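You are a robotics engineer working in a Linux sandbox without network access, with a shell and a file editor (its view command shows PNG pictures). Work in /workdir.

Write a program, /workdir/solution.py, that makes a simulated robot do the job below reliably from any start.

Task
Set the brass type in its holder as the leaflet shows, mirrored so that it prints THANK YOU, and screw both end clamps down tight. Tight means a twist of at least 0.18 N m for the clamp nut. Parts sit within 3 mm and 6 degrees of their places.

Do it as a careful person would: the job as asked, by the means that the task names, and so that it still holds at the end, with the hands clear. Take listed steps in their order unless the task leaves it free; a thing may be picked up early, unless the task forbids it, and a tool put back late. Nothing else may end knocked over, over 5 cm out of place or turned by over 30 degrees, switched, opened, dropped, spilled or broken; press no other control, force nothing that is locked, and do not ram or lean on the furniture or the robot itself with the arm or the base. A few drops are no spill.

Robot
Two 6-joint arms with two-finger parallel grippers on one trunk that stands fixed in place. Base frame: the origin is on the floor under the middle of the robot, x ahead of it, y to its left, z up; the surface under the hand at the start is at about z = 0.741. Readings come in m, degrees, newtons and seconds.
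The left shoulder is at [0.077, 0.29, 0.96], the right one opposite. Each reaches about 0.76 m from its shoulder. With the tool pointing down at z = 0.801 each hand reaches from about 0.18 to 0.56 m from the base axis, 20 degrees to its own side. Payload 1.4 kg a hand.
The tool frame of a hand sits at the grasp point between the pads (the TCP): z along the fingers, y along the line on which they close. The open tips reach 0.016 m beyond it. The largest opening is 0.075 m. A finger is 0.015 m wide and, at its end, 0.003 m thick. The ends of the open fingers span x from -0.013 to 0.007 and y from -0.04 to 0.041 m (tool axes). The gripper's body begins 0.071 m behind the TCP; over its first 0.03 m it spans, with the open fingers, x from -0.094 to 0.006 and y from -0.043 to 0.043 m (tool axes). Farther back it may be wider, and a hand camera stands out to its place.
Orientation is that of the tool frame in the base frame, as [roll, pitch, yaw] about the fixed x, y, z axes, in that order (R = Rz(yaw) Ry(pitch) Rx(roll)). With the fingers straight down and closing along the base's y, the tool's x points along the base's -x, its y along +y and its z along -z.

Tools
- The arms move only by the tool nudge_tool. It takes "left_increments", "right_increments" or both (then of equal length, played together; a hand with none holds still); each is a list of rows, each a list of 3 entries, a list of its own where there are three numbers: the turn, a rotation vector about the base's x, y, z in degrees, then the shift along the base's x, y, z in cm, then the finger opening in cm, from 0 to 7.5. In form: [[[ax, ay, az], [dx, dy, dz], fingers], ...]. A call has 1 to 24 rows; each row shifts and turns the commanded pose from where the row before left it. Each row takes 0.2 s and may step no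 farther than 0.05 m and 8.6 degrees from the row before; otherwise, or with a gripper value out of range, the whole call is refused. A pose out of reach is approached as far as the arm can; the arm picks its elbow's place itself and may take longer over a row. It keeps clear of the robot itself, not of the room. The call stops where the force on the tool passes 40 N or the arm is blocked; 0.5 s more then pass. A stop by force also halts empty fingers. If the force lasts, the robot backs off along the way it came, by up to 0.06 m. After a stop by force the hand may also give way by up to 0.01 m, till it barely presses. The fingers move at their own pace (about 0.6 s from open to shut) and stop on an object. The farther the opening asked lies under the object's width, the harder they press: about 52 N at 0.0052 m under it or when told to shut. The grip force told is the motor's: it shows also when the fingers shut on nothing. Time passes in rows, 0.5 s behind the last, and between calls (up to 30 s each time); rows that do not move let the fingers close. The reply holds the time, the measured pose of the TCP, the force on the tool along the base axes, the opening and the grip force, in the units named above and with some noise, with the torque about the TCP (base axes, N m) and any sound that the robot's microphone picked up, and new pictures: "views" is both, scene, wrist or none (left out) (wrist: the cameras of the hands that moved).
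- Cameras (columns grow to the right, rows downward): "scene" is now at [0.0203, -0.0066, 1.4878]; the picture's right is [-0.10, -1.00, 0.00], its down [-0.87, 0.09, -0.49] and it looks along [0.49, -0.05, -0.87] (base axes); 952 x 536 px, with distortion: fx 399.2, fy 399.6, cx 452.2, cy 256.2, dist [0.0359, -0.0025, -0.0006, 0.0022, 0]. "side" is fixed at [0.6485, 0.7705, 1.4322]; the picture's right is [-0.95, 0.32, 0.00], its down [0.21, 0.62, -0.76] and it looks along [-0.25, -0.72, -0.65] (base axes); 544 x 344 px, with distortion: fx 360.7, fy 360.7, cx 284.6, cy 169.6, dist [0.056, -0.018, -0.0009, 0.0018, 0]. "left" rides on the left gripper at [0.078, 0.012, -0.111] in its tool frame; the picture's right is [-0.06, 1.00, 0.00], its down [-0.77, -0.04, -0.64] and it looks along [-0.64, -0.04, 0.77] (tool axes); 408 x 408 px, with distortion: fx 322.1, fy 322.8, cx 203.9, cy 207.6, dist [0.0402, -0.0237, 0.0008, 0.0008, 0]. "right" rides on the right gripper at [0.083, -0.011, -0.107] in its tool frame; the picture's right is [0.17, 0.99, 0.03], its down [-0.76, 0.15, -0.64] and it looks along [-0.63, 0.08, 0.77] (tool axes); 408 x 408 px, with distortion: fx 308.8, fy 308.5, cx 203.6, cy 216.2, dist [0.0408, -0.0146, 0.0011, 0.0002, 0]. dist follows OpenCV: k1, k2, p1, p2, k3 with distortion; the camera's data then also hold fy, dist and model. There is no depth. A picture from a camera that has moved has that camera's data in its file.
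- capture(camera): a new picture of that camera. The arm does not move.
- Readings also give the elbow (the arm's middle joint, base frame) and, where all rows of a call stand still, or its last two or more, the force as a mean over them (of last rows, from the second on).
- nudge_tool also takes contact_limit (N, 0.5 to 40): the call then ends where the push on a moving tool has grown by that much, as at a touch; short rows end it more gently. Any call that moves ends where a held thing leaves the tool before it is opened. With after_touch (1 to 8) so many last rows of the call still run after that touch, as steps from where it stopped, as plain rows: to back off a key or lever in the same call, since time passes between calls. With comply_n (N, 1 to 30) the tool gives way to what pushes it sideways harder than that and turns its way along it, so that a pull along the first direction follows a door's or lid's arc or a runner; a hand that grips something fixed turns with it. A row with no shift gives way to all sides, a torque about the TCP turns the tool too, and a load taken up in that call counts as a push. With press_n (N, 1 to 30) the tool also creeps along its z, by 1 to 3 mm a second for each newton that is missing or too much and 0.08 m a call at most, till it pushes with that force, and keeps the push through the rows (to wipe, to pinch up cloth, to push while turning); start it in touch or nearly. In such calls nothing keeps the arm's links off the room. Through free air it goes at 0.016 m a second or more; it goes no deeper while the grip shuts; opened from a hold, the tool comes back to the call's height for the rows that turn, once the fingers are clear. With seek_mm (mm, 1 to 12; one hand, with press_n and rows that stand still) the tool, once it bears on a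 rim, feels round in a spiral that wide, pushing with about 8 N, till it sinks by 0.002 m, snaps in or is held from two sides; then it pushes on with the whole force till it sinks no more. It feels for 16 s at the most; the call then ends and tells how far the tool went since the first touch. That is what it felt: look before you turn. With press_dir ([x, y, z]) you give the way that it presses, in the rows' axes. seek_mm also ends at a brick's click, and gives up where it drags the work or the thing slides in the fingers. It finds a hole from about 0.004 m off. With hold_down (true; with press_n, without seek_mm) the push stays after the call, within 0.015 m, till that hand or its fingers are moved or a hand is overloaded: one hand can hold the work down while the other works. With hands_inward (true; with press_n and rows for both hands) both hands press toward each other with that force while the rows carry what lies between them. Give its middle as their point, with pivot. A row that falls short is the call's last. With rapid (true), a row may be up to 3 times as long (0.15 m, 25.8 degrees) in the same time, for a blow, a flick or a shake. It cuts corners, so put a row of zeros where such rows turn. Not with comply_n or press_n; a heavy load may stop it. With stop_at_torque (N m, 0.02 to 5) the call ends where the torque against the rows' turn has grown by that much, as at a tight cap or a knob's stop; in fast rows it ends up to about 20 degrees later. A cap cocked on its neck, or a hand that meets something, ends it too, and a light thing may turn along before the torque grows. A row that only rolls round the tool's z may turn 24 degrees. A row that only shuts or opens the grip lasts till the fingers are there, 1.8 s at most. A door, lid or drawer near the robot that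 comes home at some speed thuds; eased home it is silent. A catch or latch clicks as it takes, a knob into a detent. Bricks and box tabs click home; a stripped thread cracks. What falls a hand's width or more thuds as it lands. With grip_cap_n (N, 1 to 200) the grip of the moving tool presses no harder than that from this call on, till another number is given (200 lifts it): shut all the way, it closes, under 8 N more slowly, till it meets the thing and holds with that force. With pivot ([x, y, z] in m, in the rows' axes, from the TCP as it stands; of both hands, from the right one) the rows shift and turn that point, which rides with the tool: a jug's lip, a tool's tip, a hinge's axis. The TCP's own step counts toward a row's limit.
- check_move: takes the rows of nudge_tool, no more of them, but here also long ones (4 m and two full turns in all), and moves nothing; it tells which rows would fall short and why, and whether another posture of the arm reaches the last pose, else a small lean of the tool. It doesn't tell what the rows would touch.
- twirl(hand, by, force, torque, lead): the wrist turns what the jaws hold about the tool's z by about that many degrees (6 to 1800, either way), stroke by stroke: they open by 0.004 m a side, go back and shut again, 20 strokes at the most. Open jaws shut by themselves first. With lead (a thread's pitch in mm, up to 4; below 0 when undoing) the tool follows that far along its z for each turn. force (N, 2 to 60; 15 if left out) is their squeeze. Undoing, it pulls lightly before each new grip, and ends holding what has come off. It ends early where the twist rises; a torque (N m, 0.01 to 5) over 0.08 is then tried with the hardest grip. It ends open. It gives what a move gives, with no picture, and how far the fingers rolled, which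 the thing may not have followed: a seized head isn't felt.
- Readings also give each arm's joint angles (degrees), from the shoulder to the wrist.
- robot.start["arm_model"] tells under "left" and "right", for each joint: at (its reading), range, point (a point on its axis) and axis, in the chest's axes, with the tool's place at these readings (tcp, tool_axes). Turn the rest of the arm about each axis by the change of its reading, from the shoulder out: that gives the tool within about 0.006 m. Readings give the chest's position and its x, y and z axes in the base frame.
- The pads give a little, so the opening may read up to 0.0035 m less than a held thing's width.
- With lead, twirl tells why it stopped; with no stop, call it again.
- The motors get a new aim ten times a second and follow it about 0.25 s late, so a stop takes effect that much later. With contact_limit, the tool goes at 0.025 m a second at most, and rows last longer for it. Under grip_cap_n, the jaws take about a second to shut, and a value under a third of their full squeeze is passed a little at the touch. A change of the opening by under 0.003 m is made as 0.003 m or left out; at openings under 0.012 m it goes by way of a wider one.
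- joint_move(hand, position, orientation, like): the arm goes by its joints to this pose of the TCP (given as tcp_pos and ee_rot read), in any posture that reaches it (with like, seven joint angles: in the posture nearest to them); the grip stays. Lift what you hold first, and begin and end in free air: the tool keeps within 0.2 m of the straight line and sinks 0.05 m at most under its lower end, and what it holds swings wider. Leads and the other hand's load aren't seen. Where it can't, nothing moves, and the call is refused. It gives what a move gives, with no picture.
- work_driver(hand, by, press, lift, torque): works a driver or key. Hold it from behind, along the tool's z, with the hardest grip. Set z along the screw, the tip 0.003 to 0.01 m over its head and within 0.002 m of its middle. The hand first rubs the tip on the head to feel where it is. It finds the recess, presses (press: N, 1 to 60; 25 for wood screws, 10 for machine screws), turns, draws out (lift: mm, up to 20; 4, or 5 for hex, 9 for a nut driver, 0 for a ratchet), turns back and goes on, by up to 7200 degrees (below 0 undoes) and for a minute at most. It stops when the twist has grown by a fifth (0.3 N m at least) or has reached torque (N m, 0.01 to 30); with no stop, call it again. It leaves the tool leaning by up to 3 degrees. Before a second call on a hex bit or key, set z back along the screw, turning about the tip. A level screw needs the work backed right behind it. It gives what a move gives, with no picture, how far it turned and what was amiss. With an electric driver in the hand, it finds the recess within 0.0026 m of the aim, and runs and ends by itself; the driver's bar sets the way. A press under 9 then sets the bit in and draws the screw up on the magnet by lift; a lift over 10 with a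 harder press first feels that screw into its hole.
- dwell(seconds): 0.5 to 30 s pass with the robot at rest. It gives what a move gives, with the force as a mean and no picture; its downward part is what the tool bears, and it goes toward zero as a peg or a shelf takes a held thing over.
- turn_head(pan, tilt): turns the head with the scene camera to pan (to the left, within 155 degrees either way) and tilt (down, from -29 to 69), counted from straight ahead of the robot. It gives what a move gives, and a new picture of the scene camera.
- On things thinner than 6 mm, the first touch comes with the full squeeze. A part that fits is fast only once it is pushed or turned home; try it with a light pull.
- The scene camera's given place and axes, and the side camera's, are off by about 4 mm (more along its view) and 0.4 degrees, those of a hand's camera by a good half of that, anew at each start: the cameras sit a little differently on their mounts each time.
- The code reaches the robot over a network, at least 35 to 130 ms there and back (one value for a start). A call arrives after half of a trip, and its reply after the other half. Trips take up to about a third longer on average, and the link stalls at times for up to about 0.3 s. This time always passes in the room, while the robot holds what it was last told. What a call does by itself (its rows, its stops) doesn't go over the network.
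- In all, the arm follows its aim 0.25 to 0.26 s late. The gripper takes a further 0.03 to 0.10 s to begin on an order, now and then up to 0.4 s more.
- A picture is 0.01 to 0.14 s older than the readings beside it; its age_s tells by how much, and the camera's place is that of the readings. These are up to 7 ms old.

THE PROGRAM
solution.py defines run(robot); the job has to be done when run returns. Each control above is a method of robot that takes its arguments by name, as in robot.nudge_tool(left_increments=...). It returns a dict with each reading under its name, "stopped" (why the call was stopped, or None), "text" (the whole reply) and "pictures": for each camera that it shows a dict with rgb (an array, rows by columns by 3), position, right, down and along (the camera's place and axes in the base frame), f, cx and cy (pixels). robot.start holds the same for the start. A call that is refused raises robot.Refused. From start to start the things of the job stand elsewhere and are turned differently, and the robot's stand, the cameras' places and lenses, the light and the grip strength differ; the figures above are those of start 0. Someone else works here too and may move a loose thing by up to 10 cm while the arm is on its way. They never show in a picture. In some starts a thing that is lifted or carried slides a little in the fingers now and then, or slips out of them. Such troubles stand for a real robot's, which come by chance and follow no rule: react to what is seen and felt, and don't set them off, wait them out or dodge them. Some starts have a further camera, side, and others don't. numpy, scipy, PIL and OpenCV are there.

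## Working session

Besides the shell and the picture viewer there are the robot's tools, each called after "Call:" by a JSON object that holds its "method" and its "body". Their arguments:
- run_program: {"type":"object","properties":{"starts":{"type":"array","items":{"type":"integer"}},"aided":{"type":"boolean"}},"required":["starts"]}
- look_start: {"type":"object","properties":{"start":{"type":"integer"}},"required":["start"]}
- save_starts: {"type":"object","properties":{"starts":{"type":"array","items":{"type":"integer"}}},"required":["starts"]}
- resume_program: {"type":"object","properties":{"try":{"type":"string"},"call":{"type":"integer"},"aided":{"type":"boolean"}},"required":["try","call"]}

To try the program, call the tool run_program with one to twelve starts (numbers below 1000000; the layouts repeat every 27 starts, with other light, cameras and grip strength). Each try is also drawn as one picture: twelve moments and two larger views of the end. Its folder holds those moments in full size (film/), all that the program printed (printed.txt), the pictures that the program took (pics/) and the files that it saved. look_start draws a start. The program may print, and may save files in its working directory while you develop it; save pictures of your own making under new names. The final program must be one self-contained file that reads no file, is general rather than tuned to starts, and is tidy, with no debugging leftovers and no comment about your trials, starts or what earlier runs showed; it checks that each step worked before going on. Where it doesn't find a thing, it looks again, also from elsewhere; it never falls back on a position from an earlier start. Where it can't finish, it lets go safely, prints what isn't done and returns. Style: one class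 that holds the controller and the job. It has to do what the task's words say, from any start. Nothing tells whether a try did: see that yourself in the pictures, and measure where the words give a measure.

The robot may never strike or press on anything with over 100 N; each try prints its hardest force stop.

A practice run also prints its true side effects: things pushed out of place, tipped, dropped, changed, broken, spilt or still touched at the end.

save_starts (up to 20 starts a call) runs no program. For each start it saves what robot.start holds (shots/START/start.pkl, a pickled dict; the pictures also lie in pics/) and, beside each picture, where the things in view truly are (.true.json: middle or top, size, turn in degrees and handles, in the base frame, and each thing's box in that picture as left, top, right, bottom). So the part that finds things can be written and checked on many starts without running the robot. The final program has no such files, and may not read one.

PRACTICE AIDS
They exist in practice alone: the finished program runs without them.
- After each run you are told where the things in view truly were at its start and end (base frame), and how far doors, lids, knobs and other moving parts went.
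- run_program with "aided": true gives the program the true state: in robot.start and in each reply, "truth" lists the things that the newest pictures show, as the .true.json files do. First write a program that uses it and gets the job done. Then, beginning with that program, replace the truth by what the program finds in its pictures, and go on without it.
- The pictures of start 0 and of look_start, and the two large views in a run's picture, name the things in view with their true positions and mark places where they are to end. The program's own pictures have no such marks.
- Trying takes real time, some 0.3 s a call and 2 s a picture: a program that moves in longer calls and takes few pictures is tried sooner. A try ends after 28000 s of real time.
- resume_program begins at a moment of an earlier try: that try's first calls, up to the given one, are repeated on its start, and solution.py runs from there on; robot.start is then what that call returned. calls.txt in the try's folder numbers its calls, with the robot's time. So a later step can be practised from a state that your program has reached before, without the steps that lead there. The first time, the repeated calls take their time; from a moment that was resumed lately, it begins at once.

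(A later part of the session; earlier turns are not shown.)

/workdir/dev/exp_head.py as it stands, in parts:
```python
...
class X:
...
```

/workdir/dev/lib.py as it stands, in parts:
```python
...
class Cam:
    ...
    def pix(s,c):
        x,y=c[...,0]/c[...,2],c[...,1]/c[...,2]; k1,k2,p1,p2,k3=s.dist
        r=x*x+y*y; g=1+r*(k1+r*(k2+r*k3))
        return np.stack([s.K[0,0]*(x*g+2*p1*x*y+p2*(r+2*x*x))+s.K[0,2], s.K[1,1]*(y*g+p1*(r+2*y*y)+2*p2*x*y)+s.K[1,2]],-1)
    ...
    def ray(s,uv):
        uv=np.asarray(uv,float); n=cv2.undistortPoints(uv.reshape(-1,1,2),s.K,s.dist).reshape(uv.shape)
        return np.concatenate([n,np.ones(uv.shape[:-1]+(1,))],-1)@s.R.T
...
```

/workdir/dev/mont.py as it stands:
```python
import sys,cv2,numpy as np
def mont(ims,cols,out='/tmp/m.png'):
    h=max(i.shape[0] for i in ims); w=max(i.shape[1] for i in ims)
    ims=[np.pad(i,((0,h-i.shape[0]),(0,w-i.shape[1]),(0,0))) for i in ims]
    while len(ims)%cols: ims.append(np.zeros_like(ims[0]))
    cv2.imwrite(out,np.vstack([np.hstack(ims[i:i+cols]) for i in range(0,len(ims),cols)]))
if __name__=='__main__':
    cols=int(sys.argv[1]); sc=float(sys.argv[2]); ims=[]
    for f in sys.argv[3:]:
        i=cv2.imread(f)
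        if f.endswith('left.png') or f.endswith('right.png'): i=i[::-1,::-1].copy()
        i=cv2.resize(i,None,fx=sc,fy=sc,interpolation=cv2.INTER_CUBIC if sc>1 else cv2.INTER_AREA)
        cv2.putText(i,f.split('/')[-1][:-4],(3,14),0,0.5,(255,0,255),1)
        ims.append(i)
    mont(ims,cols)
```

```bash
cd /workdir; ls runs/005_start0 runs/005_start0/film; cat runs/005_start0/printed.txt | head; cat >> dev/lib.py <<'E'
def rot(v): return Rot.from_rotvec(v).as_matrix()
def logR(R): return Rot.from_matrix(R).as_rotvec()
class Arm:
    def __init__(s,m,chest=(0,0,.96)):
        k=[0,1,3,4,5,6]
        s.at=np.radians(np.array(m['at'])[k]); s.pt=np.array(m['point'])[k]+chest; s.ax=np.array(m['axis'])[k]; s.ax/=np.linalg.norm(s.ax,axis=1)[:,None]
        s.lim=np.radians(np.array(m['range'])[k]); s.p=np.array(m['tcp'])+chest; s.R=Rot.from_matrix(np.array(m['tool_axes']).T).as_matrix()
    def fk(s,q,jac=False):
        R=np.eye(3); t=np.zeros(3); A=[];P=[]
        for i in range(6):
            A.append(R@s.ax[i]); P.append(R@s.pt[i]+t)
            Ri=rot(s.ax[i]*(q[i]-s.at[i])); t=t+R@(s.pt[i]-Ri@s.pt[i]); R=R@Ri
        p=R@s.p+t
        if jac: return p,R@s.R,np.vstack([np.cross(A,p-np.array(P)).T,np.array(A).T])
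        return p,R@s.R
    def ik(s,p,R,q):
        q=np.array(q,float)
        for _ in range(30):
            p0,R0,J=s.fk(q,True); e=np.r_[p-p0,logR(R@R0.T)]
            if np.abs(e).max()<1e-7: break
            q+=np.linalg.solve(J.T@J+1e-6*np.eye(6),J.T@e)
        return q
def pose(r,h): return np.array(r[h+'_tcp_pos']),Rot.from_euler('xyz',r[h+'_ee_rot'],degrees=True).as_matrix()
def joints(r,h): return np.radians(np.array(r[h+'_joint angles'])[[0,1,3,4,5,6]])
E
python3 - <<'E'
import sys; sys.path.insert(0,'dev')
from lib import *
for run in ('005_start0','005_start2'):
  L=pickle.load(open(f'runs/{run}/log.pkl','rb'))
  A=Arm(L[0]['r']['arm_model']['left'],L[0]['r']['chest position'])
  E=[];rows=[]
  for e in L[3:]:
    r=e['r']; q=joints(r,'left'); p,R=pose(r,'left'); p1,R1=A.fk(q); E.append(np.r_[(p-p1)*1e3,np.degrees(logR(R@R1.T))])
    if e['tag'] and e['tag'][:4] in('step','stil','dwel'):
        qm=A.ik(p,R,q); qc=A.ik(*e['cmd']['left'],q)
        rows.append((e['n'],e['tag'],(e['cmd']['left'][0]-[.42,.08,.84])*1e3,(p-[.42,.08,.84])*1e3,np.degrees(qc-qm),r['left_force'],r['t']))
  print(np.std(E,0),np.mean(E,0),np.abs(E).max(0))
  if run[-1]=='0':
    for n,t,c,m,d,f,tt in rows:
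        if n%2==0 or t[:4]!='step': print(n,t,c.round(1),m.round(1),d.round(2),f,tt)
  else: print(np.array([x[4] for x in rows]).min(0),np.array([x[4] for x in rows]).max(0))
E
```

```text
runs/005_start0:
calls.txt
film
film.png
log.pkl
pics
printed.txt
solution.py

runs/005_start0/film:
00_0s.png
01_15s.png
02_30s.png
03_52s.png
04_68s.png
05_84s.png
06_100s.png
07_118s.png
08_141s.png
09_174s.png
10_204s.png
11_231s.png
[0.2054 0.2407 0.2313 0.0433 0.0467 0.033 ] [ 0.0936  0.0713 -0.0645  0.0179 -0.01   -0.0073] [0.6969 0.731  0.6362 0.127  0.1551 0.1084]
6 step0 [3. 0. 0.] [ 0.  -4.4  2.3] [-0.44  0.81 -0.72  0.61  0.6  -0.74] [-4.4, 2.6, -1.5] 7.0
8 step0 [6. 0. 0.] [ 3.4 -3.3  3.2] [-0.32  0.87 -0.65  0.41  0.52 -0.72] [-5.2, 4.0, 0.0] 8.5
10 step0 [9. 0. 0.] [ 6.8 -3.1  2.6] [-0.26  0.79 -0.65  0.49  0.53 -0.67] [-5.9, 3.3, -0.4] 10.0
12 step0 [12.  0.  0.] [ 9.9 -3.6  2.9] [-0.28  0.78 -0.56  0.47  0.61 -0.68] [-4.9, 3.2, -0.3] 11.5
14 step0 [15.  0.  0.] [12.5 -3.1  2.8] [-0.28  0.87 -0.76  0.52  0.53 -0.69] [-5.3, 3.2, -0.3] 13.0
16 step0 [18.  0.  0.] [16.1 -3.1  2.8] [-0.24  0.77 -0.59  0.44  0.54 -0.55] [-6.0, 2.7, 0.1] 14.5
18 step0 [15.  0.  0.] [15.2 -2.9  2.2] [-0.08  0.17  0.33 -0.01  0.51 -0.38] [2.5, -1.5, 0.7] 16.0
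20 step0 [12.  0.  0.] [10.9 -1.  -2.4] [ 0.02 -0.48  0.33 -0.22  0.51 -0.18] [3.5, -2.9, -0.1] 17.5
22 step0 [9. 0. 0.] [ 6.4  0.4 -7.3] [ 0.05 -1.06  0.12 -0.16  0.54 -0.04] [4.2, -2.0, -0.8] 19.0
24 step0 [6. 0. 0.] [ 4.5  1.6 -6.8] [ 0.27 -0.92  0.01 -0.04  0.56  0.17] [8.5, -5.3, 0.0] 20.5
26 step0 [3. 0. 0.] [ 2.1  0.9 -6.3] [ 0.26 -1.19  0.59 -0.43  0.62  0.17] [5.3, -2.7, -0.2] 22.0
28 step0 [0. 0. 0.] [-0.7  1.4 -6.8] [ 0.3  -1.25  0.55 -0.39  0.54  0.2 ] [4.8, -3.6, 0.1] 23.5
30 step0 [-3.  0.  0.] [-3.1  1.6 -6. ] [ 0.4  -1.21  0.68 -0.5   0.63  0.3 ] [5.1, -3.8, -0.7] 25.1
32 step0 [-6.  0.  0.] [-6.1  2.3 -6.5] [ 0.48 -1.15  0.44 -0.32  0.63  0.38] [6.0, -2.4, -1.7] 26.6
34 step0 [-9.  0.  0.] [-9.6  1.2 -6.1] [ 0.3  -1.09  0.43 -0.28  0.58  0.21] [6.8, -4.6, -0.5] 28.1
36 step0 [-12.   0.   0.] [-13.1   1.5  -6.2] [ 0.28 -1.09  0.38 -0.36  0.56  0.29] [6.6, -5.4, -1.5] 29.6
38 step0 [-15.   0.   0.] [-15.7   1.2  -6.3] [ 0.29 -1.21  0.55 -0.41  0.56  0.29] [4.9, -2.1, -1.5] 31.1
40 step0 [-18.   0.   0.] [-18.9   0.9  -5.1] [ 0.25 -0.98  0.45 -0.4   0.59  0.25] [6.0, -3.2, -0.8] 32.6
42 step0 [-15.   0.   0.] [-18.9   1.3  -5.4] [ 0.05 -0.42 -0.59  0.08  0.59  0.05] [1.1, -1.0, -0.4] 34.1
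44 step0 [-12.   0.   0.] [-14.1  -1.   -1.3] [-0.03  0.01 -0.25  0.09  0.62 -0.13] [-2.5, 1.4, -0.3] 35.6
46 step0 [-9.  0.  0.] [-12.1  -1.6   0.6] [-0.17  0.59 -0.77  0.39  0.6  -0.37] [-7.8, 4.7, -0.6] 37.1
48 step0 [-6.  0.  0.] [-8.2 -3.7  3.2] [-0.33  0.69 -0.3   0.17  0.58 -0.43] [-5.6, 4.0, -0.7] 38.6
50 step0 [-3.  0.  0.] [-6.2 -2.8  3. ] [-0.31  0.99 -0.87  0.45  0.58 -0.42] [-7.5, 4.7, -0.3] 40.2
52 step0 [0. 0. 0.] [-2.5 -4.2  3.1] [-0.4   0.67 -0.3   0.19  0.58 -0.5 ] [-4.7, 2.2, 0.5] 41.7
53 still [0. 0. 0.] [-2.4 -4.3  3.2] [-0.4   0.64 -0.23  0.15  0.58 -0.51] [-5.1, 3.3, 0.3] 43.2
54 dwell [0. 0. 0.] [-2.4 -4.3  3.2] [-0.4   0.64 -0.23  0.15  0.58 -0.51] [-5.3, 3.0, -0.6] 46.8
56 step1 [0. 3. 0.] [-0.3 -1.6  2.9] [-0.29  0.25  0.38  0.    0.52 -0.5 ] [-0.1, 0.1, 0.7] 48.2
58 step1 [0. 6. 0.] [-1.2  0.8  1.7] [-0.42 -0.1   0.68 -0.31  0.54 -0.62] [1.8, -2.7, 0.6] 49.7
60 step1 [0. 9. 0.] [-2.8  5.2 -1.8] [-0.39 -0.57  0.6  -0.48  0.57 -0.58] [-1.2, 0.3, -0.2] 51.2
62 step1 [ 0. 12.  0.] [-2.1  8.4 -3.5] [-0.32 -0.93  0.81 -0.47  0.55 -0.52] [4.9, -3.0, 0.3] 52.7
64 step1 [ 0. 15.  0.] [-3.  11.4 -6.3] [-0.4  -1.31  0.75 -0.4   0.55 -0.49] [3.7, -3.4, -0.6] 54.2
66 step1 [ 0. 18.  0.] [-2.9 15.5 -5.7] [-0.27 -1.14  0.59 -0.41  0.54 -0.37] [8.1, -6.0, -1.2] 55.7
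68 step1 [ 0. 15.  0.] [-3.3 15.1 -6.1] [-0.03 -0.89  0.06 -0.26  0.52 -0.13] [1.5, -0.9, -1.0] 57.2
70 step1 [ 0. 12.  0.] [-4.  13.4 -6.1] [ 0.07 -0.5  -0.6   0.07  0.6   0.18] [-2.2, 0.2, -1.9] 58.7
72 step1 [0. 9. 0.] [-1.5 11.1 -3.8] [ 0.3  -0.06 -0.76  0.45  0.51  0.31] [-2.0, 2.0, -1.2] 60.2
74 step1 [0. 6. 0.] [ 0.3  7.8 -0.3] [ 0.41  0.31 -0.53  0.34  0.52  0.41] [-4.1, 3.2, -0.8] 61.7
76 step1 [0. 3. 0.] [0.4 3.4 2.8] [ 0.29  0.75 -0.51  0.3   0.59  0.29] [-3.9, 3.5, 0.2] 63.2
78 step1 [0. 0. 0.] [0.5 1.  2.3] [ 0.37  0.77 -0.67  0.45  0.59  0.26] [-3.8, 3.6, 0.1] 64.7
80 step1 [ 0. -3.  0.] [ 1.  -1.3  2.5] [ 0.47  0.79 -0.66  0.42  0.59  0.37] [-2.9, 3.7, -1.9] 66.2
82 step1 [ 0. -6.  0.] [ 1.1 -5.2  2.6] [ 0.39  0.66 -0.41  0.31  0.58  0.28] [-3.9, 4.4, -0.6] 67.7
84 step1 [ 0. -9.  0.] [ 0.8 -8.4  2. ] [ 0.36  0.59 -0.43  0.32  0.64  0.36] [-7.7, 5.7, -0.5] 69.2
86 step1 [  0. -12.   0.] [  1.1 -11.1   1.3] [ 0.39  0.62 -0.65  0.6   0.58  0.38] [-6.8, 6.4, -0.6] 70.7
88 step1 [  0. -15.   0.] [  1.3 -14.3   2.8] [ 0.41  0.72 -0.47  0.37  0.65  0.4 ] [-5.2, 3.4, -0.8] 72.2
90 step1 [  0. -18.   0.] [  0.5 -17.1   3. ] [ 0.37  0.91 -0.77  0.48  0.65  0.27] [-3.7, 4.5, -0.4] 73.7
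92 step1 [  0. -15.   0.] [  0.9 -17.    3.1] [ 0.09  0.48  0.03  0.2   0.59 -0.01] [-1.2, 0.7, 0.4] 75.2
94 step1 [  0. -12.   0.] [  0.3 -15.    1.8] [-0.04 -0.03  0.6  -0.22  0.61 -0.24] [1.4, -1.1, 0.3] 76.7
96 step1 [ 0. -9.  0.] [ -1.7 -12.   -1.6] [-0.19 -0.38  0.38 -0.14  0.62 -0.39] [4.8, -3.6, 0.6] 78.2
98 step1 [ 0. -6.  0.] [-3.1 -8.7 -4.8] [-0.3  -0.87  0.41 -0.25  0.55 -0.5 ] [3.2, -3.3, -0.9] 79.7
100 step1 [ 0. -3.  0.] [-4.2 -5.5 -6.3] [-0.36 -1.09  0.4  -0.39  0.56 -0.46] [3.6, -4.1, -0.7] 81.2
102 step1 [0. 0. 0.] [-4.7 -3.1 -6.3] [-0.47 -1.08  0.37 -0.37  0.56 -0.56] [4.3, -3.8, 0.0] 82.7
103 still [0. 0. 0.] [-4.7 -3.1 -6.3] [-0.47 -1.08  0.37 -0.37  0.56 -0.56] [4.2, -3.9, -1.0] 84.2
104 dwell [0. 0. 0.] [-4.7 -3.1 -6.3] [-0.47 -1.08  0.37 -0.37  0.56 -0.56] [4.0, -3.4, -0.8] 87.8
106 step2 [0. 0. 3.] [-4.1 -2.1 -4.9] [-0.31 -1.01 -0.11  0.18  0.58 -0.41] [3.0, -3.2, -0.6] 89.3
108 step2 [0. 0. 6.] [-4.3 -1.8 -3.8] [-0.29 -1.05 -0.5   0.6   0.58 -0.39] [2.1, -1.7, -0.8] 90.8
110 step2 [0. 0. 9.] [-5.3 -0.8 -1.9] [-0.26 -1.14 -0.63  0.47  0.59 -0.36] [-0.2, -0.8, -1.9] 92.3
112 step2 [ 0.  0. 12.] [-5.6 -0.2  1.1] [-0.25 -1.04 -0.83  0.5   0.51 -0.35] [-0.5, -0.1, -2.7] 93.8
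114 step2 [ 0.  0. 15.] [-4.7 -0.7  5.3] [-0.2  -1.12 -0.38  0.2   0.59 -0.3 ] [-1.5, 0.1, -2.9] 95.3
116 step2 [ 0.  0. 18.] [-5.  -0.9  8.7] [-0.25 -1.05 -0.41  0.16  0.59 -0.34] [-4.6, 2.8, -2.1] 96.8
118 step2 [ 0.  0. 15.] [-4.2 -1.6  8.9] [-0.27 -0.9   0.1  -0.28  0.56 -0.37] [2.1, -1.8, -1.1] 98.3
120 step2 [ 0.  0. 12.] [-3.  -2.2  8.4] [-0.25 -0.7   0.37 -0.4   0.54 -0.35] [0.6, -1.7, -0.7] 99.8
122 step2 [0. 0. 9.] [-2.4 -2.8  7.2] [-0.25 -0.5   0.49 -0.43  0.58 -0.35] [3.0, -1.4, 0.2] 101.3
124 step2 [0. 0. 6.] [-1.8 -3.6  5.9] [-0.3  -0.4   0.73 -0.55  0.54 -0.4 ] [3.3, -3.0, 1.1] 102.8
126 step2 [0. 0. 3.] [-2.  -2.9  3.7] [-0.25 -0.21  0.58 -0.59  0.54 -0.34] [0.7, -1.9, 0.9] 104.3
128 step2 [0. 0. 0.] [-2.5 -3.3  1. ] [-0.32  0.    0.3  -0.39  0.56 -0.42] [-3.4, 2.8, 0.1] 105.8
130 step2 [ 0.  0. -3.] [-1.3 -3.5 -0.4] [-0.25  0.23  0.32 -0.27  0.54 -0.35] [4.6, -3.9, 0.2] 107.2
132 step2 [ 0.  0. -6.] [-1.  -3.8 -1.9] [-0.25  0.38  0.43 -0.39  0.56 -0.35] [-0.3, 0.4, -0.2] 108.8
134 step2 [ 0.  0. -9.] [-0.2 -3.7 -3.3] [-0.17  0.51  0.6  -0.55  0.58 -0.28] [0.1, -0.8, 1.0] 110.2
136 step2 [  0.   0. -12.] [-0.7 -3.6 -5.4] [-0.19  0.83  0.25 -0.39  0.6  -0.3 ] [-0.1, -0.1, 1.4] 111.7
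138 step2 [  0.   0. -15.] [ 0.4 -4.7 -7.2] [-0.24  0.8   0.62 -0.5   0.56 -0.35] [0.0, -0.6, 1.6] 113.2
140 step2 [  0.   0. -18.] [ -0.1  -4.1 -11.4] [-0.19  0.82  0.3  -0.28  0.62 -0.3 ] [0.5, -1.3, 2.5] 114.7
142 step2 [  0.   0. -15.] [ -0.6  -3.8 -11.3] [-0.21  0.58  0.    0.11  0.6  -0.31] [-4.1, 1.9, 0.6] 116.2
144 step2 [  0.   0. -12.] [ -2.1  -3.1 -10.9] [-0.27  0.34 -0.23  0.17  0.54 -0.37] [-5.3, 3.7, -0.9] 117.7
146 step2 [ 0.  0. -9.] [-1.7 -2.9 -9.5] [-0.22  0.17 -0.31  0.42  0.54 -0.32] [-2.7, 0.9, -0.7] 119.2
148 step2 [ 0.  0. -6.] [-3.4 -1.8 -8.9] [-0.24 -0.04 -0.57  0.39  0.54 -0.34] [-2.2, 2.1, -1.2] 120.7
150 step2 [ 0.  0. -3.] [-4.7 -1.2 -8.1] [-0.27 -0.23 -0.79  0.44  0.56 -0.37] [-3.8, 2.2, -1.5] 122.2
152 step2 [0. 0. 0.] [-3.6 -1.2 -5.3] [-0.19 -0.44 -0.47  0.32  0.56 -0.28] [-1.6, 1.0, -2.2] 123.7
153 still [0. 0. 0.] [-3.6 -1.2 -5.3] [-0.19 -0.44 -0.47  0.32  0.56 -0.28] [-1.8, 1.6, -1.7] 125.3
154 dwell [0. 0. 0.] [-3.5 -1.2 -5.3] [-0.18 -0.46 -0.43  0.31  0.56 -0.27] [-2.3, 0.6, -0.8] 128.8
[0.2169 0.2645 0.2574 0.0451 0.0626 0.0572] [-0.0119 -0.0648 -0.0319 -0.0237 -0.0096 -0.0046] [0.6914 0.6397 0.7811 0.1257 0.1649 0.1044]
[-0.3363 -1.2537 -0.7979 -0.719   0.2465 -0.7263] [0.3174 0.8808 0.8297 0.6377 0.4097 0.3169]
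```

```bash
cd /workdir; ls runs/005_start2/pics/*.png | xargs -n1 basename | tr '\n' ' '; P=runs/005_start2/pics; python3 dev/mont.py 4 1 $P/156_left.png $P/157_left.png $P/158_left.png $P/159_left.png $P/161_left.png $P/162_left.png $P/164_left.png $P/165_left.png $P/167_left.png $P/168_left.png $P/187_left.png $P/189_left.png
```

```text
000_left.png 000_right.png 000_scene.png 000_side.png 003_scene.png 177_left.png 178_left.png 179_left.png 181_left.png 182_left.png 183_left.png 184_left.png 185_left.png 187_left.png 188_left.png 189_left.png 190_left.png 192_left.png 193_left.png 194_left.png 195_left.png 196_left.png 198_left.png 199_left.png 200_left.png 201_left.png 202_left.png 203_left.png 204_left.png 205_left.png 206_left.png 208_left.png 211_left.png 212_left.png 213_left.png 214_left.png 216_left.png 217_left.png 219_right.png 220_right.png 221_right.png 223_right.png 224_right.png 225_right.png 226_right.png 227_right.png 228_right.png 229_right.png 231_right.png 232_right.png 233_right.png 234_right.png 235_right.png 236_right.png 238_right.png 239_right.png 240_right.png 241_right.png 242_right.png 243_right.png 244_right.png 245_right.png 246_right.png 247_right.png 248_right.png 252_right.png 253_right.png 254_right.png 255_right.png 256_right.png 257_right.png [ WARN:0@0.006] global loadsave.cpp:275 findDecoder imread_('runs/005_start2/pics/156_left.png'): can't open/read file: check file path/integrity
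Traceback (most recent call last):
  File "/workdir/dev/mont.py", line 11, in <module>
    if f.endswith('left.png') or f.endswith('right.png'): i=i[::-1,::-1].copy()
                                                            ~^^^^^^^^^^^
TypeError: 'NoneType' object is not subscriptable
```

View /tmp/m.png

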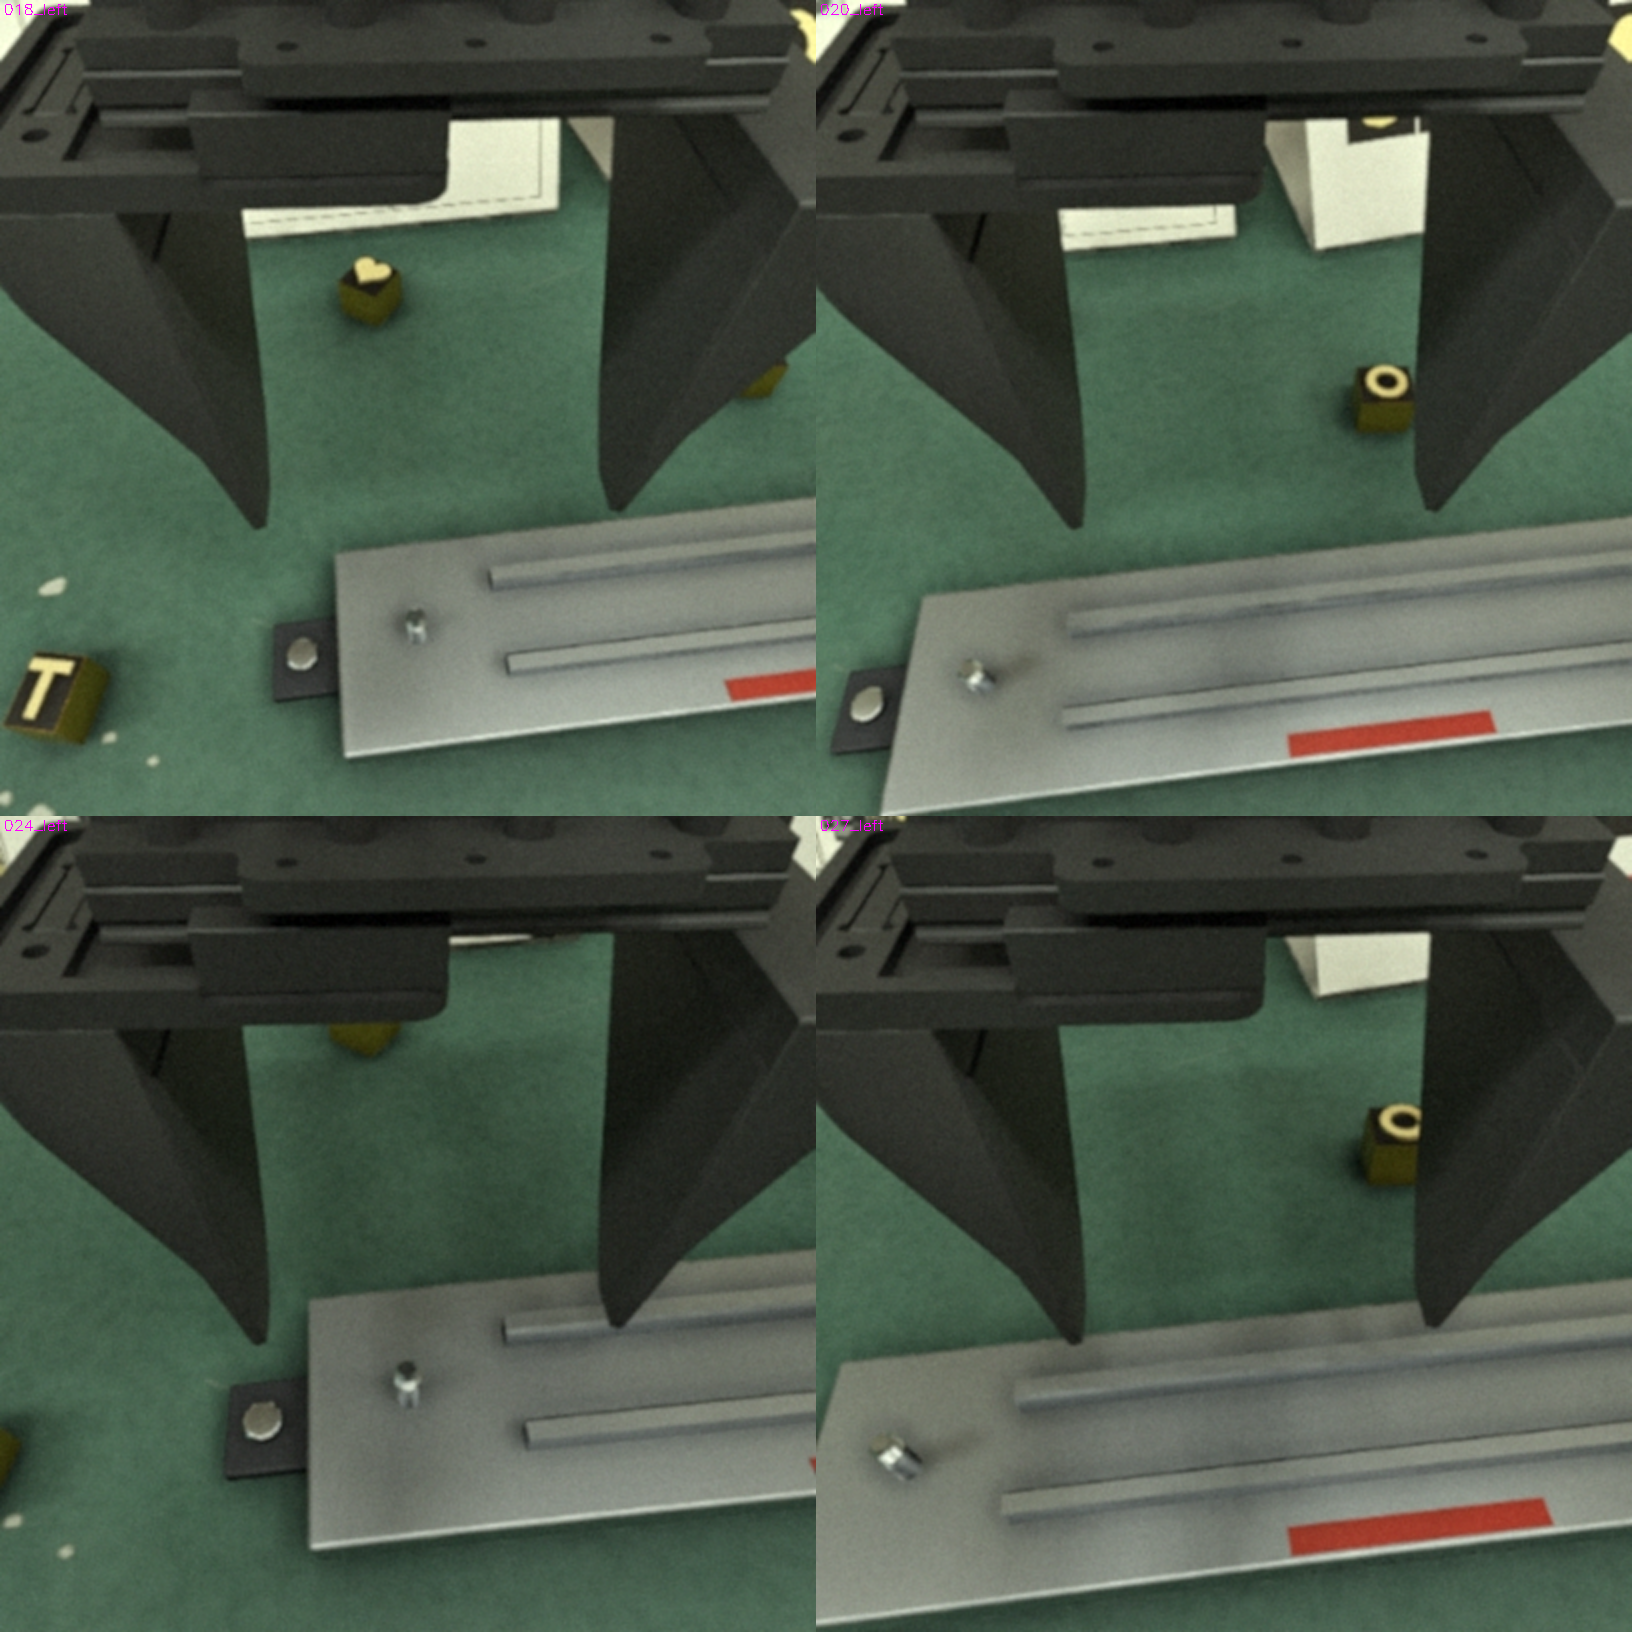

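```bash
cd /workdir; P=runs/005_start2/pics; python3 dev/mont.py 4 1 $P/177_left.png $P/178_left.png $P/179_left.png $P/181_left.png $P/183_left.png $P/184_left.png $P/187_left.png $P/188_left.png $P/190_left.png $P/220_right.png $P/216_left.png $P/217_left.png
```

```text
(no output)
```

View /tmp/m.png

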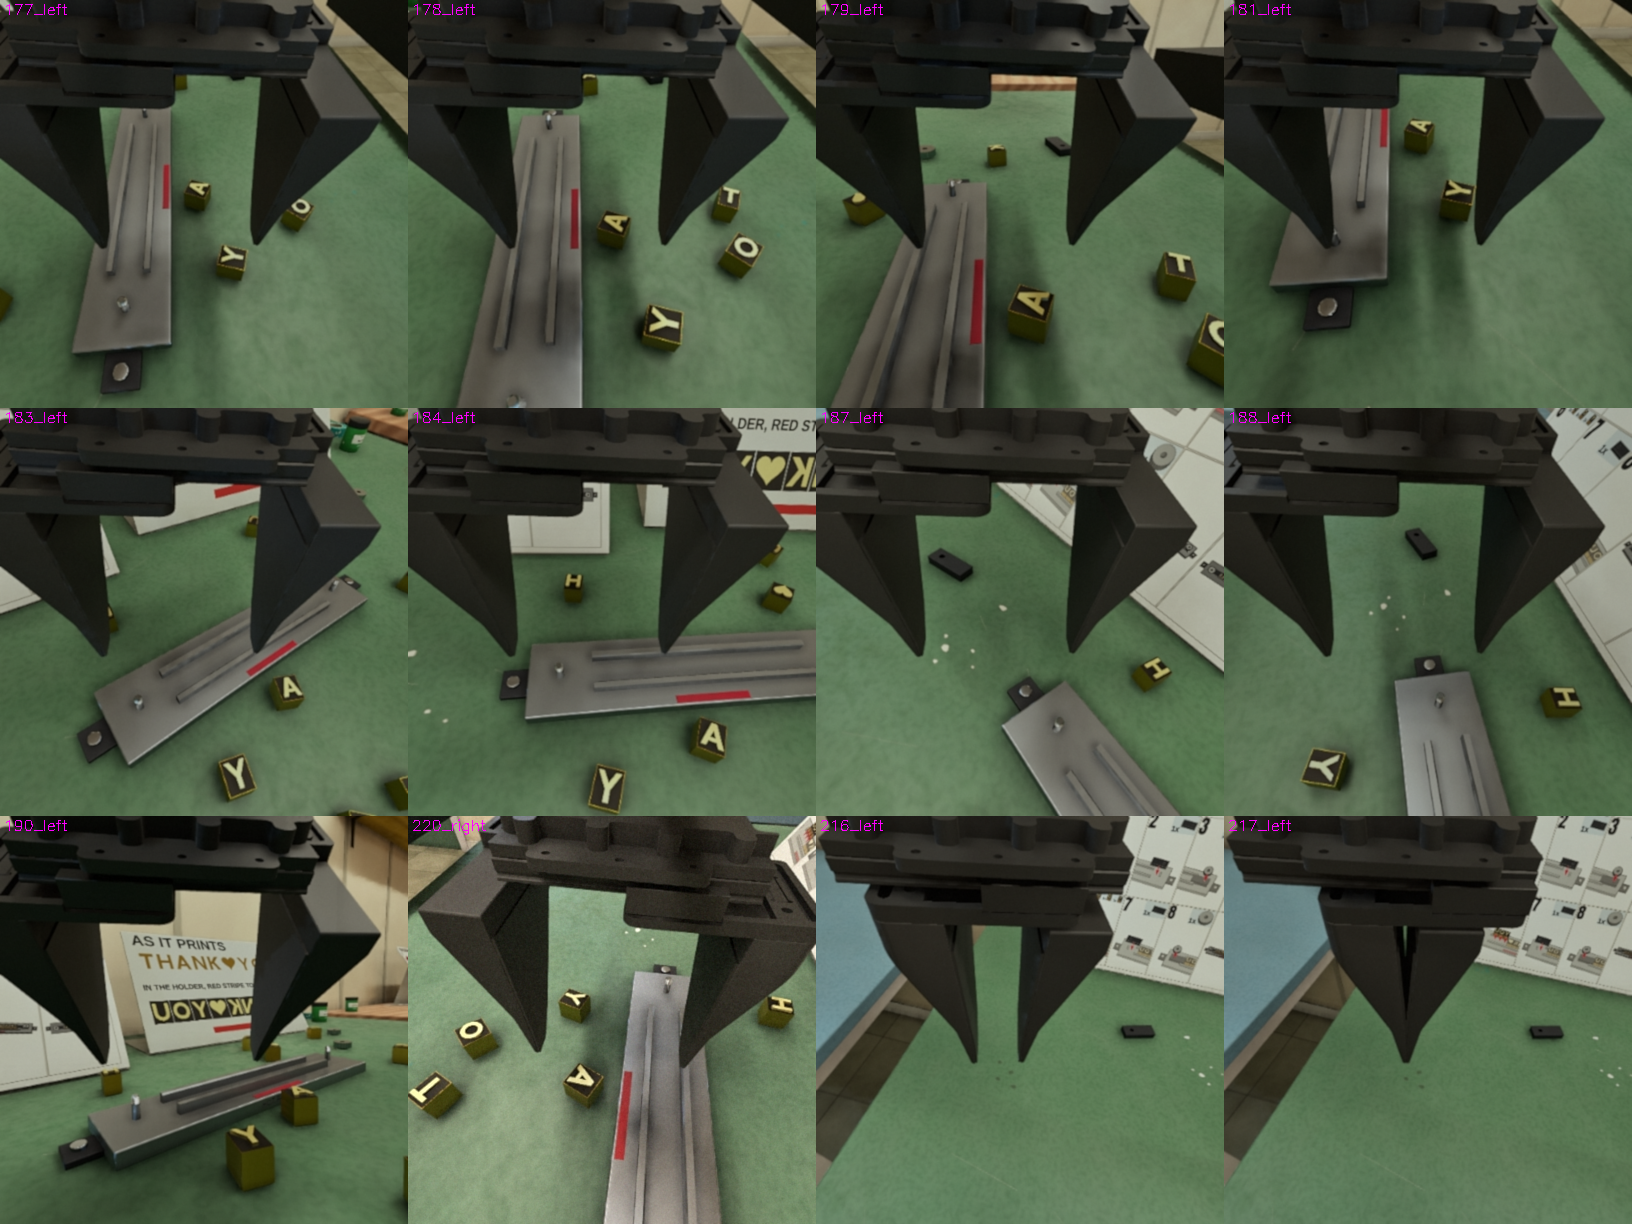

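```bash
cd /workdir; python3 - <<'E'
import sys; sys.path.insert(0,'dev')
from lib import *; from mont import mont
P='runs/005_start2/pics/'
ims=[]
for f in ('211_left','216_left'):
    i=cv2.imread(P+f+'.png'); i=(np.clip(i/130.,0,1)**.8*255).astype(np.uint8)
    i=cv2.resize(i,None,fx=2,fy=2,interpolation=cv2.INTER_CUBIC)
    for k in range(0,408,40):
        cv2.putText(i,str(k),(2*k,290),0,.4,(0,0,255)); cv2.line(i,(2*k,270),(2*k,280),(0,0,255)); cv2.putText(i,str(k),(12,2*k),0,.4,(0,0,255)); cv2.line(i,(0,2*k),(10,2*k),(0,0,255))
    ims.append(i[260:])
mont(ims,2)
E
```

```text
(no output)
```

View /tmp/m.png

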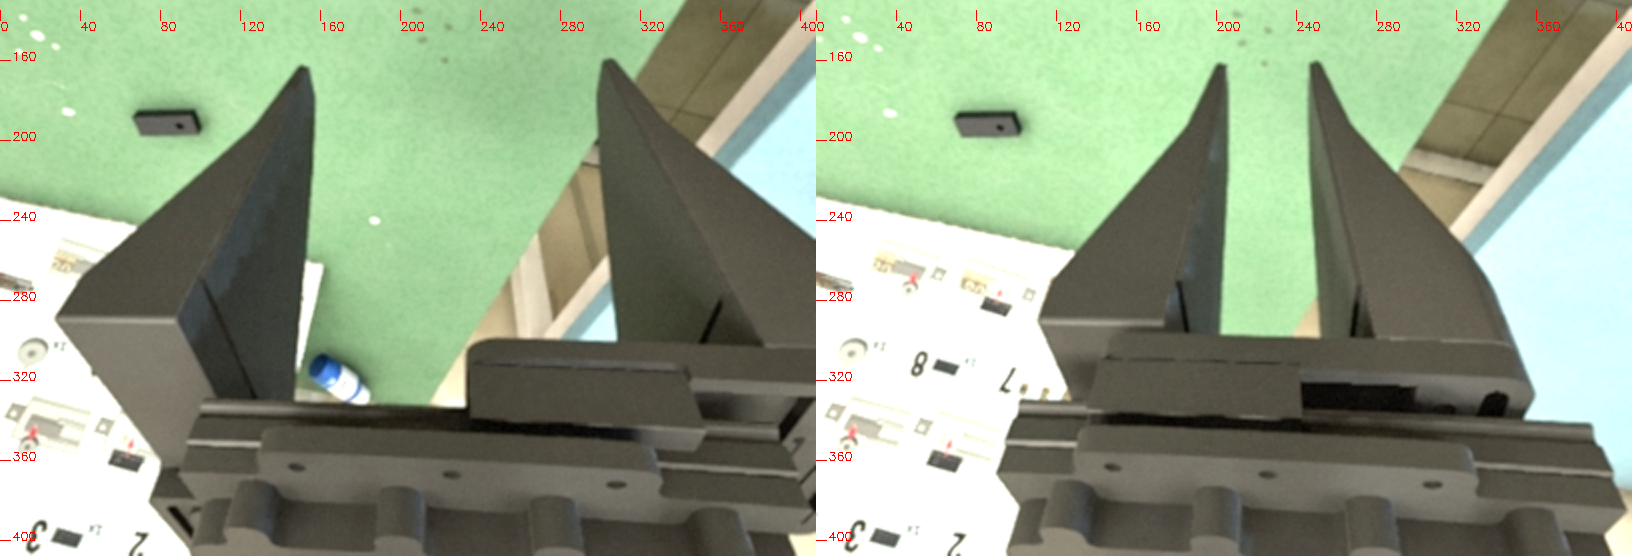

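```bash
cd /workdir; cat >> dev/lib.py <<'E'
from scipy.ndimage import gaussian_filter1d
def T_(R,p):
    M=np.eye(4); M[:3,:3]=R; M[:3,3]=p; return M
def se3(x): return T_(rot(x[3:]),x[:3])
def ap(M,P): return np.asarray(P)@M[:3,:3].T+M[:3,3]
def find_edges(img,uv,nrm,reach,colour=None,prior=None):
    s=np.arange(-reach-2,reach+2.01,.5); tan=np.c_[-nrm[:,1],nrm[:,0]]
    prof=0
    for t in (-1.5,0,1.5):
        g=(uv[:,None]+s[None,:,None]*nrm[:,None]+t*tan[:,None]).astype(np.float32)
        prof=prof+cv2.remap(img,g[...,0],g[...,1],cv2.INTER_CUBIC,borderMode=cv2.BORDER_REPLICATE)/3
    d=gaussian_filter1d(prof,1.3,axis=1,order=1,mode='nearest')*2
    a=np.linalg.norm(d,axis=2) if colour is None else (d*colour[:,None]).sum(2)
    pk=(a[:,1:-1]>a[:,:-2])&(a[:,1:-1]>=a[:,2:])&(np.abs(s[1:-1])<=reach)
    sc=np.where(pk,a[:,1:-1],-1)*np.exp(-.5*(s[1:-1]/(prior or reach*.7))**2)
    k=sc.argmax(1)+1; i=np.arange(len(uv)); l,m,r=a[i,k-1],a[i,k],a[i,k+1]
    off=s[k]+.25*(l-r)/np.minimum(l-2*m+r,-1e-9)
    return off,np.where(sc.max(1)>0,m,0)
def logpics(run):
    L=pickle.load(open(f'/workdir/runs/{run}/log.pkl','rb')); out=[]
    F={c:sorted(glob.glob(f'/workdir/runs/{run}/pics/*_{c}.png')) for c in ('left','right','scene','side')}
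    k={c:0 for c in F}
    for e in L:
        for c,p in e['r']['pictures'].items():
            out.append((e,c,Cam(p,cv2.imread(F[c][k[c]])[:,:,::-1].copy()),F[c][k[c]])); k[c]+=1
    return L,out
E
cat > dev/fit_finger.py <<'E'
import sys; sys.path.insert(0,'/workdir/dev')
from lib import *; from mont import mont
from scipy.optimize import least_squares
from scipy.sparse import lil_matrix
V=[];G={}
def add(cam,r,h,key):
    p,R=pose(r,h); M=np.linalg.inv(T_(R,p))@T_(cam.R,cam.p); G.setdefault(key,(len(G),M)); V.append((cam,r[h+'_width'],key,cam.rgb.astype(np.float32)))
for s in range(27):
    st=pickle.load(open(f'shots/{s}/start.pkl','rb'))
    for h in ('left','right'): add(Cam(st['pictures'][h]),st,h,(s,h))
for s in (0,2):
    for e,c,cam,f in logpics(f'005_start{s}')[1]:
        if e['tag']=='finger' and e['r'][c+'_width']>.028: add(cam,e['r'],c,(s,c))
        if e['tag']=='finger' and s==2 and c=='left': print(e['r'][c+'_width'],e['r'][c+'_finger_force'])
Ms=np.array([m for _,m in G.values()]); print('mount',Ms[:,:3,3].min(0),Ms[:,:3,3].max(0))
cam=V[4][0]; M=G[(2,'left')][1]
def tri(a,b):
    ra,rb=[(cam.ray(x)@cam.R)@M[:3,:3].T for x in (a,b)]
    t=np.linalg.lstsq(np.c_[ra,-rb],[0,-.027,0],rcond=None)[0]; P=M[:3,3]+t[0]*ra
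    return np.array([P[0],-P[1]-.0375,P[2]])
for a,b in (((152,164),(202,163)),((157,181),(205,180)),((126,195),(186,193)),((28,288),(112,289)),((149,297),(202,297))): print(tri(a,b)*1e3)
# chain: rear far, rear kink, tip rear, tip front inner, tip front outer, outer kink, outer top
X0=np.array([[-.045,0,-.033],[-.011,0,.013],[.003,0,.016],[.005,.003,.016],[.006,.008,-.008],[.006,.025,-.058]])
X0=np.array([X0,X0])
SEG=[(0,1,14,.25,.95),(1,2,4,.2,.8),(2,3,1,.5,.5),(3,4,10,.1,.9),(4,5,14,.06,.8)]
def pts(X,w):
    P=[];Q=[]
    for k,sg in enumerate((-1,1)):
        Y=X[k]+[0,w/2,0]; Y=Y*[1,sg,1]
        for a,b,n,t0,t1 in SEG:
            t=np.linspace(t0,t1,n)[:,None]; P.append(Y[a]+t*(Y[b]-Y[a])); Q.append(np.tile((Y[b]-Y[a])*sg,(n,1)))
    return np.vstack(P),np.vstack(Q)
def proj(v,x,P):
    i,M=G[v[2]]; return v[0].pix(ap(np.linalg.inv(M@se3(x[36+6*i:42+6*i])),P))
x=np.r_[X0.ravel(),np.zeros(6*len(G))]
sig=np.tile([.002,.002,.003,.004,.004,.004],len(G)); sx=np.ones((2,6,3))*.004; sx[:,:3,1]=.0004
for reach in (12,8,5,3,2,2):
    obs=[]
    for v in V:
        P,Q=pts(x[:36].reshape(2,6,3),v[1]); uv=proj(v,x,P); t=proj(v,x,P+Q*1e-3)-uv; t/=np.linalg.norm(t,axis=1)[:,None]; n=np.c_[t[:,1],-t[:,0]]
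        off,a=find_edges(v[3],uv,n,reach,np.tile([0,1.,0],(len(P),1)))
        obs.append((uv+off[:,None]*n,n,(a>3)*1.))
    def res(x):
        o=[]
        for v,(q,n,w) in zip(V,obs):
            r=((proj(v,x,pts(x[:36].reshape(2,6,3),v[1])[0])-q)*n).sum(1)*w/.3
            c=reach/2; o.append(np.sign(r)*c*np.sqrt(np.log1p((r/c)**2)))
        return np.concatenate(o+[x[36:]/sig,(x[:36]-X0.ravel())/sx.ravel()])
    m=len(obs[0][0]); S=lil_matrix((m*len(V)+len(x),len(x)))
    for j,v in enumerate(V): i=G[v[2]][0]; S[j*m:j*m+m,:36]=1; S[j*m:j*m+m,36+6*i:42+6*i]=1
    for j in range(len(x)-36): S[m*len(V)+j,36+j]=1
    for j in range(36): S[m*len(V)+len(x)-36+j,j]=1
    r=least_squares(res,x,jac_sparsity=S,x_scale=1e-3,max_nfev=8); x=r.x
    print(reach,np.median(np.abs(r.fun[:m*len(V)]))*.3)
print((x[:36].reshape(2,6,3)*1e3).round(2)); E=x[36:].reshape(-1,6); print(E.mean(0)*1e3,E.std(0)*1e3)
print((np.median(r.fun[:m*len(V)].reshape(-1,m),0)*.3).round(1))
pickle.dump((x,G),open('dev/finger.pkl','wb'))
ims=[]
for v in V[:4]+V[-2:]:
    i=cv2.resize((np.clip(v[3][:,:,::-1]/160,0,1)*255).astype(np.uint8),None,fx=2,fy=2,interpolation=cv2.INTER_CUBIC)
    for u in proj(v,x,pts(x[:36].reshape(2,6,3),v[1])[0]): cv2.circle(i,tuple(np.round((u*2+.5)*16).astype(int)),16,(0,0,255),-1,cv2.LINE_AA,4)
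    ims.append(i[260:600])
mont(ims,2)
E
time python3 dev/fit_finger.py
```

```text
0.0749 0.1
0.0499 0.0
0.04 0.0
0.0301 0.1
0.0211 0.0
0.0 38.2
mount [ 0.075  -0.0147 -0.1121] [ 0.0874  0.0135 -0.1057]
[ 3.3791  0.611  17.5824]
[-7.3176 -0.4217 17.0853]
[  6.2685   5.2686 -13.4819]
[  6.1929  22.7807 -61.0931]
[-44.9045   0.1833 -31.5449]
12 0.15301939591634064
8 0.1022427988886105
5 0.07480608193973917
3 0.07574683459212117
2 0.06849214205882133
2 0.06624095422566968
[[[-43.76   1.43 -28.48]
  [ -6.84  -0.2   14.21]
  [  5.55   0.26  15.86]
  [  5.8    2.83  14.  ]
  [  5.95   7.37 -12.23]
  [  6.07  26.15 -57.61]]

 [[-43.85   1.39 -29.07]
  [ -6.89  -0.09  14.54]
  [  5.85   0.3   15.78]
  [  5.76   2.93  13.94]
  [  5.88   7.49 -12.09]
  [  6.05  26.35 -57.66]]]
[-0.0564  0.0703  0.1633  0.0088 -0.0301 -0.0138] [1.4095 1.6544 2.5647 2.2118 1.8861 2.1568]
[ 0.2  0.1  0.1 -0.  -0.1 -0.1 -0.2 -0.2 -0.2 -0.2 -0.   0.1  0.3  0.4  0.  -0.1 -0.   0.  -0.   0.  -0.  -0.  -0.  -0.   0.   0.  -0.   0.  -0.   0.   0.
  0.   0.   0.   0.  -0.  -0.  -0.  -0.  -0.  -0.   0.   0.   0.2  0.2  0.1  0.  -0.  -0.1 -0.2 -0.2 -0.3 -0.2 -0.   0.1  0.3  0.4  0.  -0.  -0.   0.   0.
  0.   0.   0.  -0.  -0.  -0.   0.  -0.  -0.   0.  -0.   0.   0.   0.  -0.   0.   0.   0.  -0.  -0.  -0.   0.   0.   0. ]
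real	0m28.302s
user	0m27.855s
sys	0m0.451s
```

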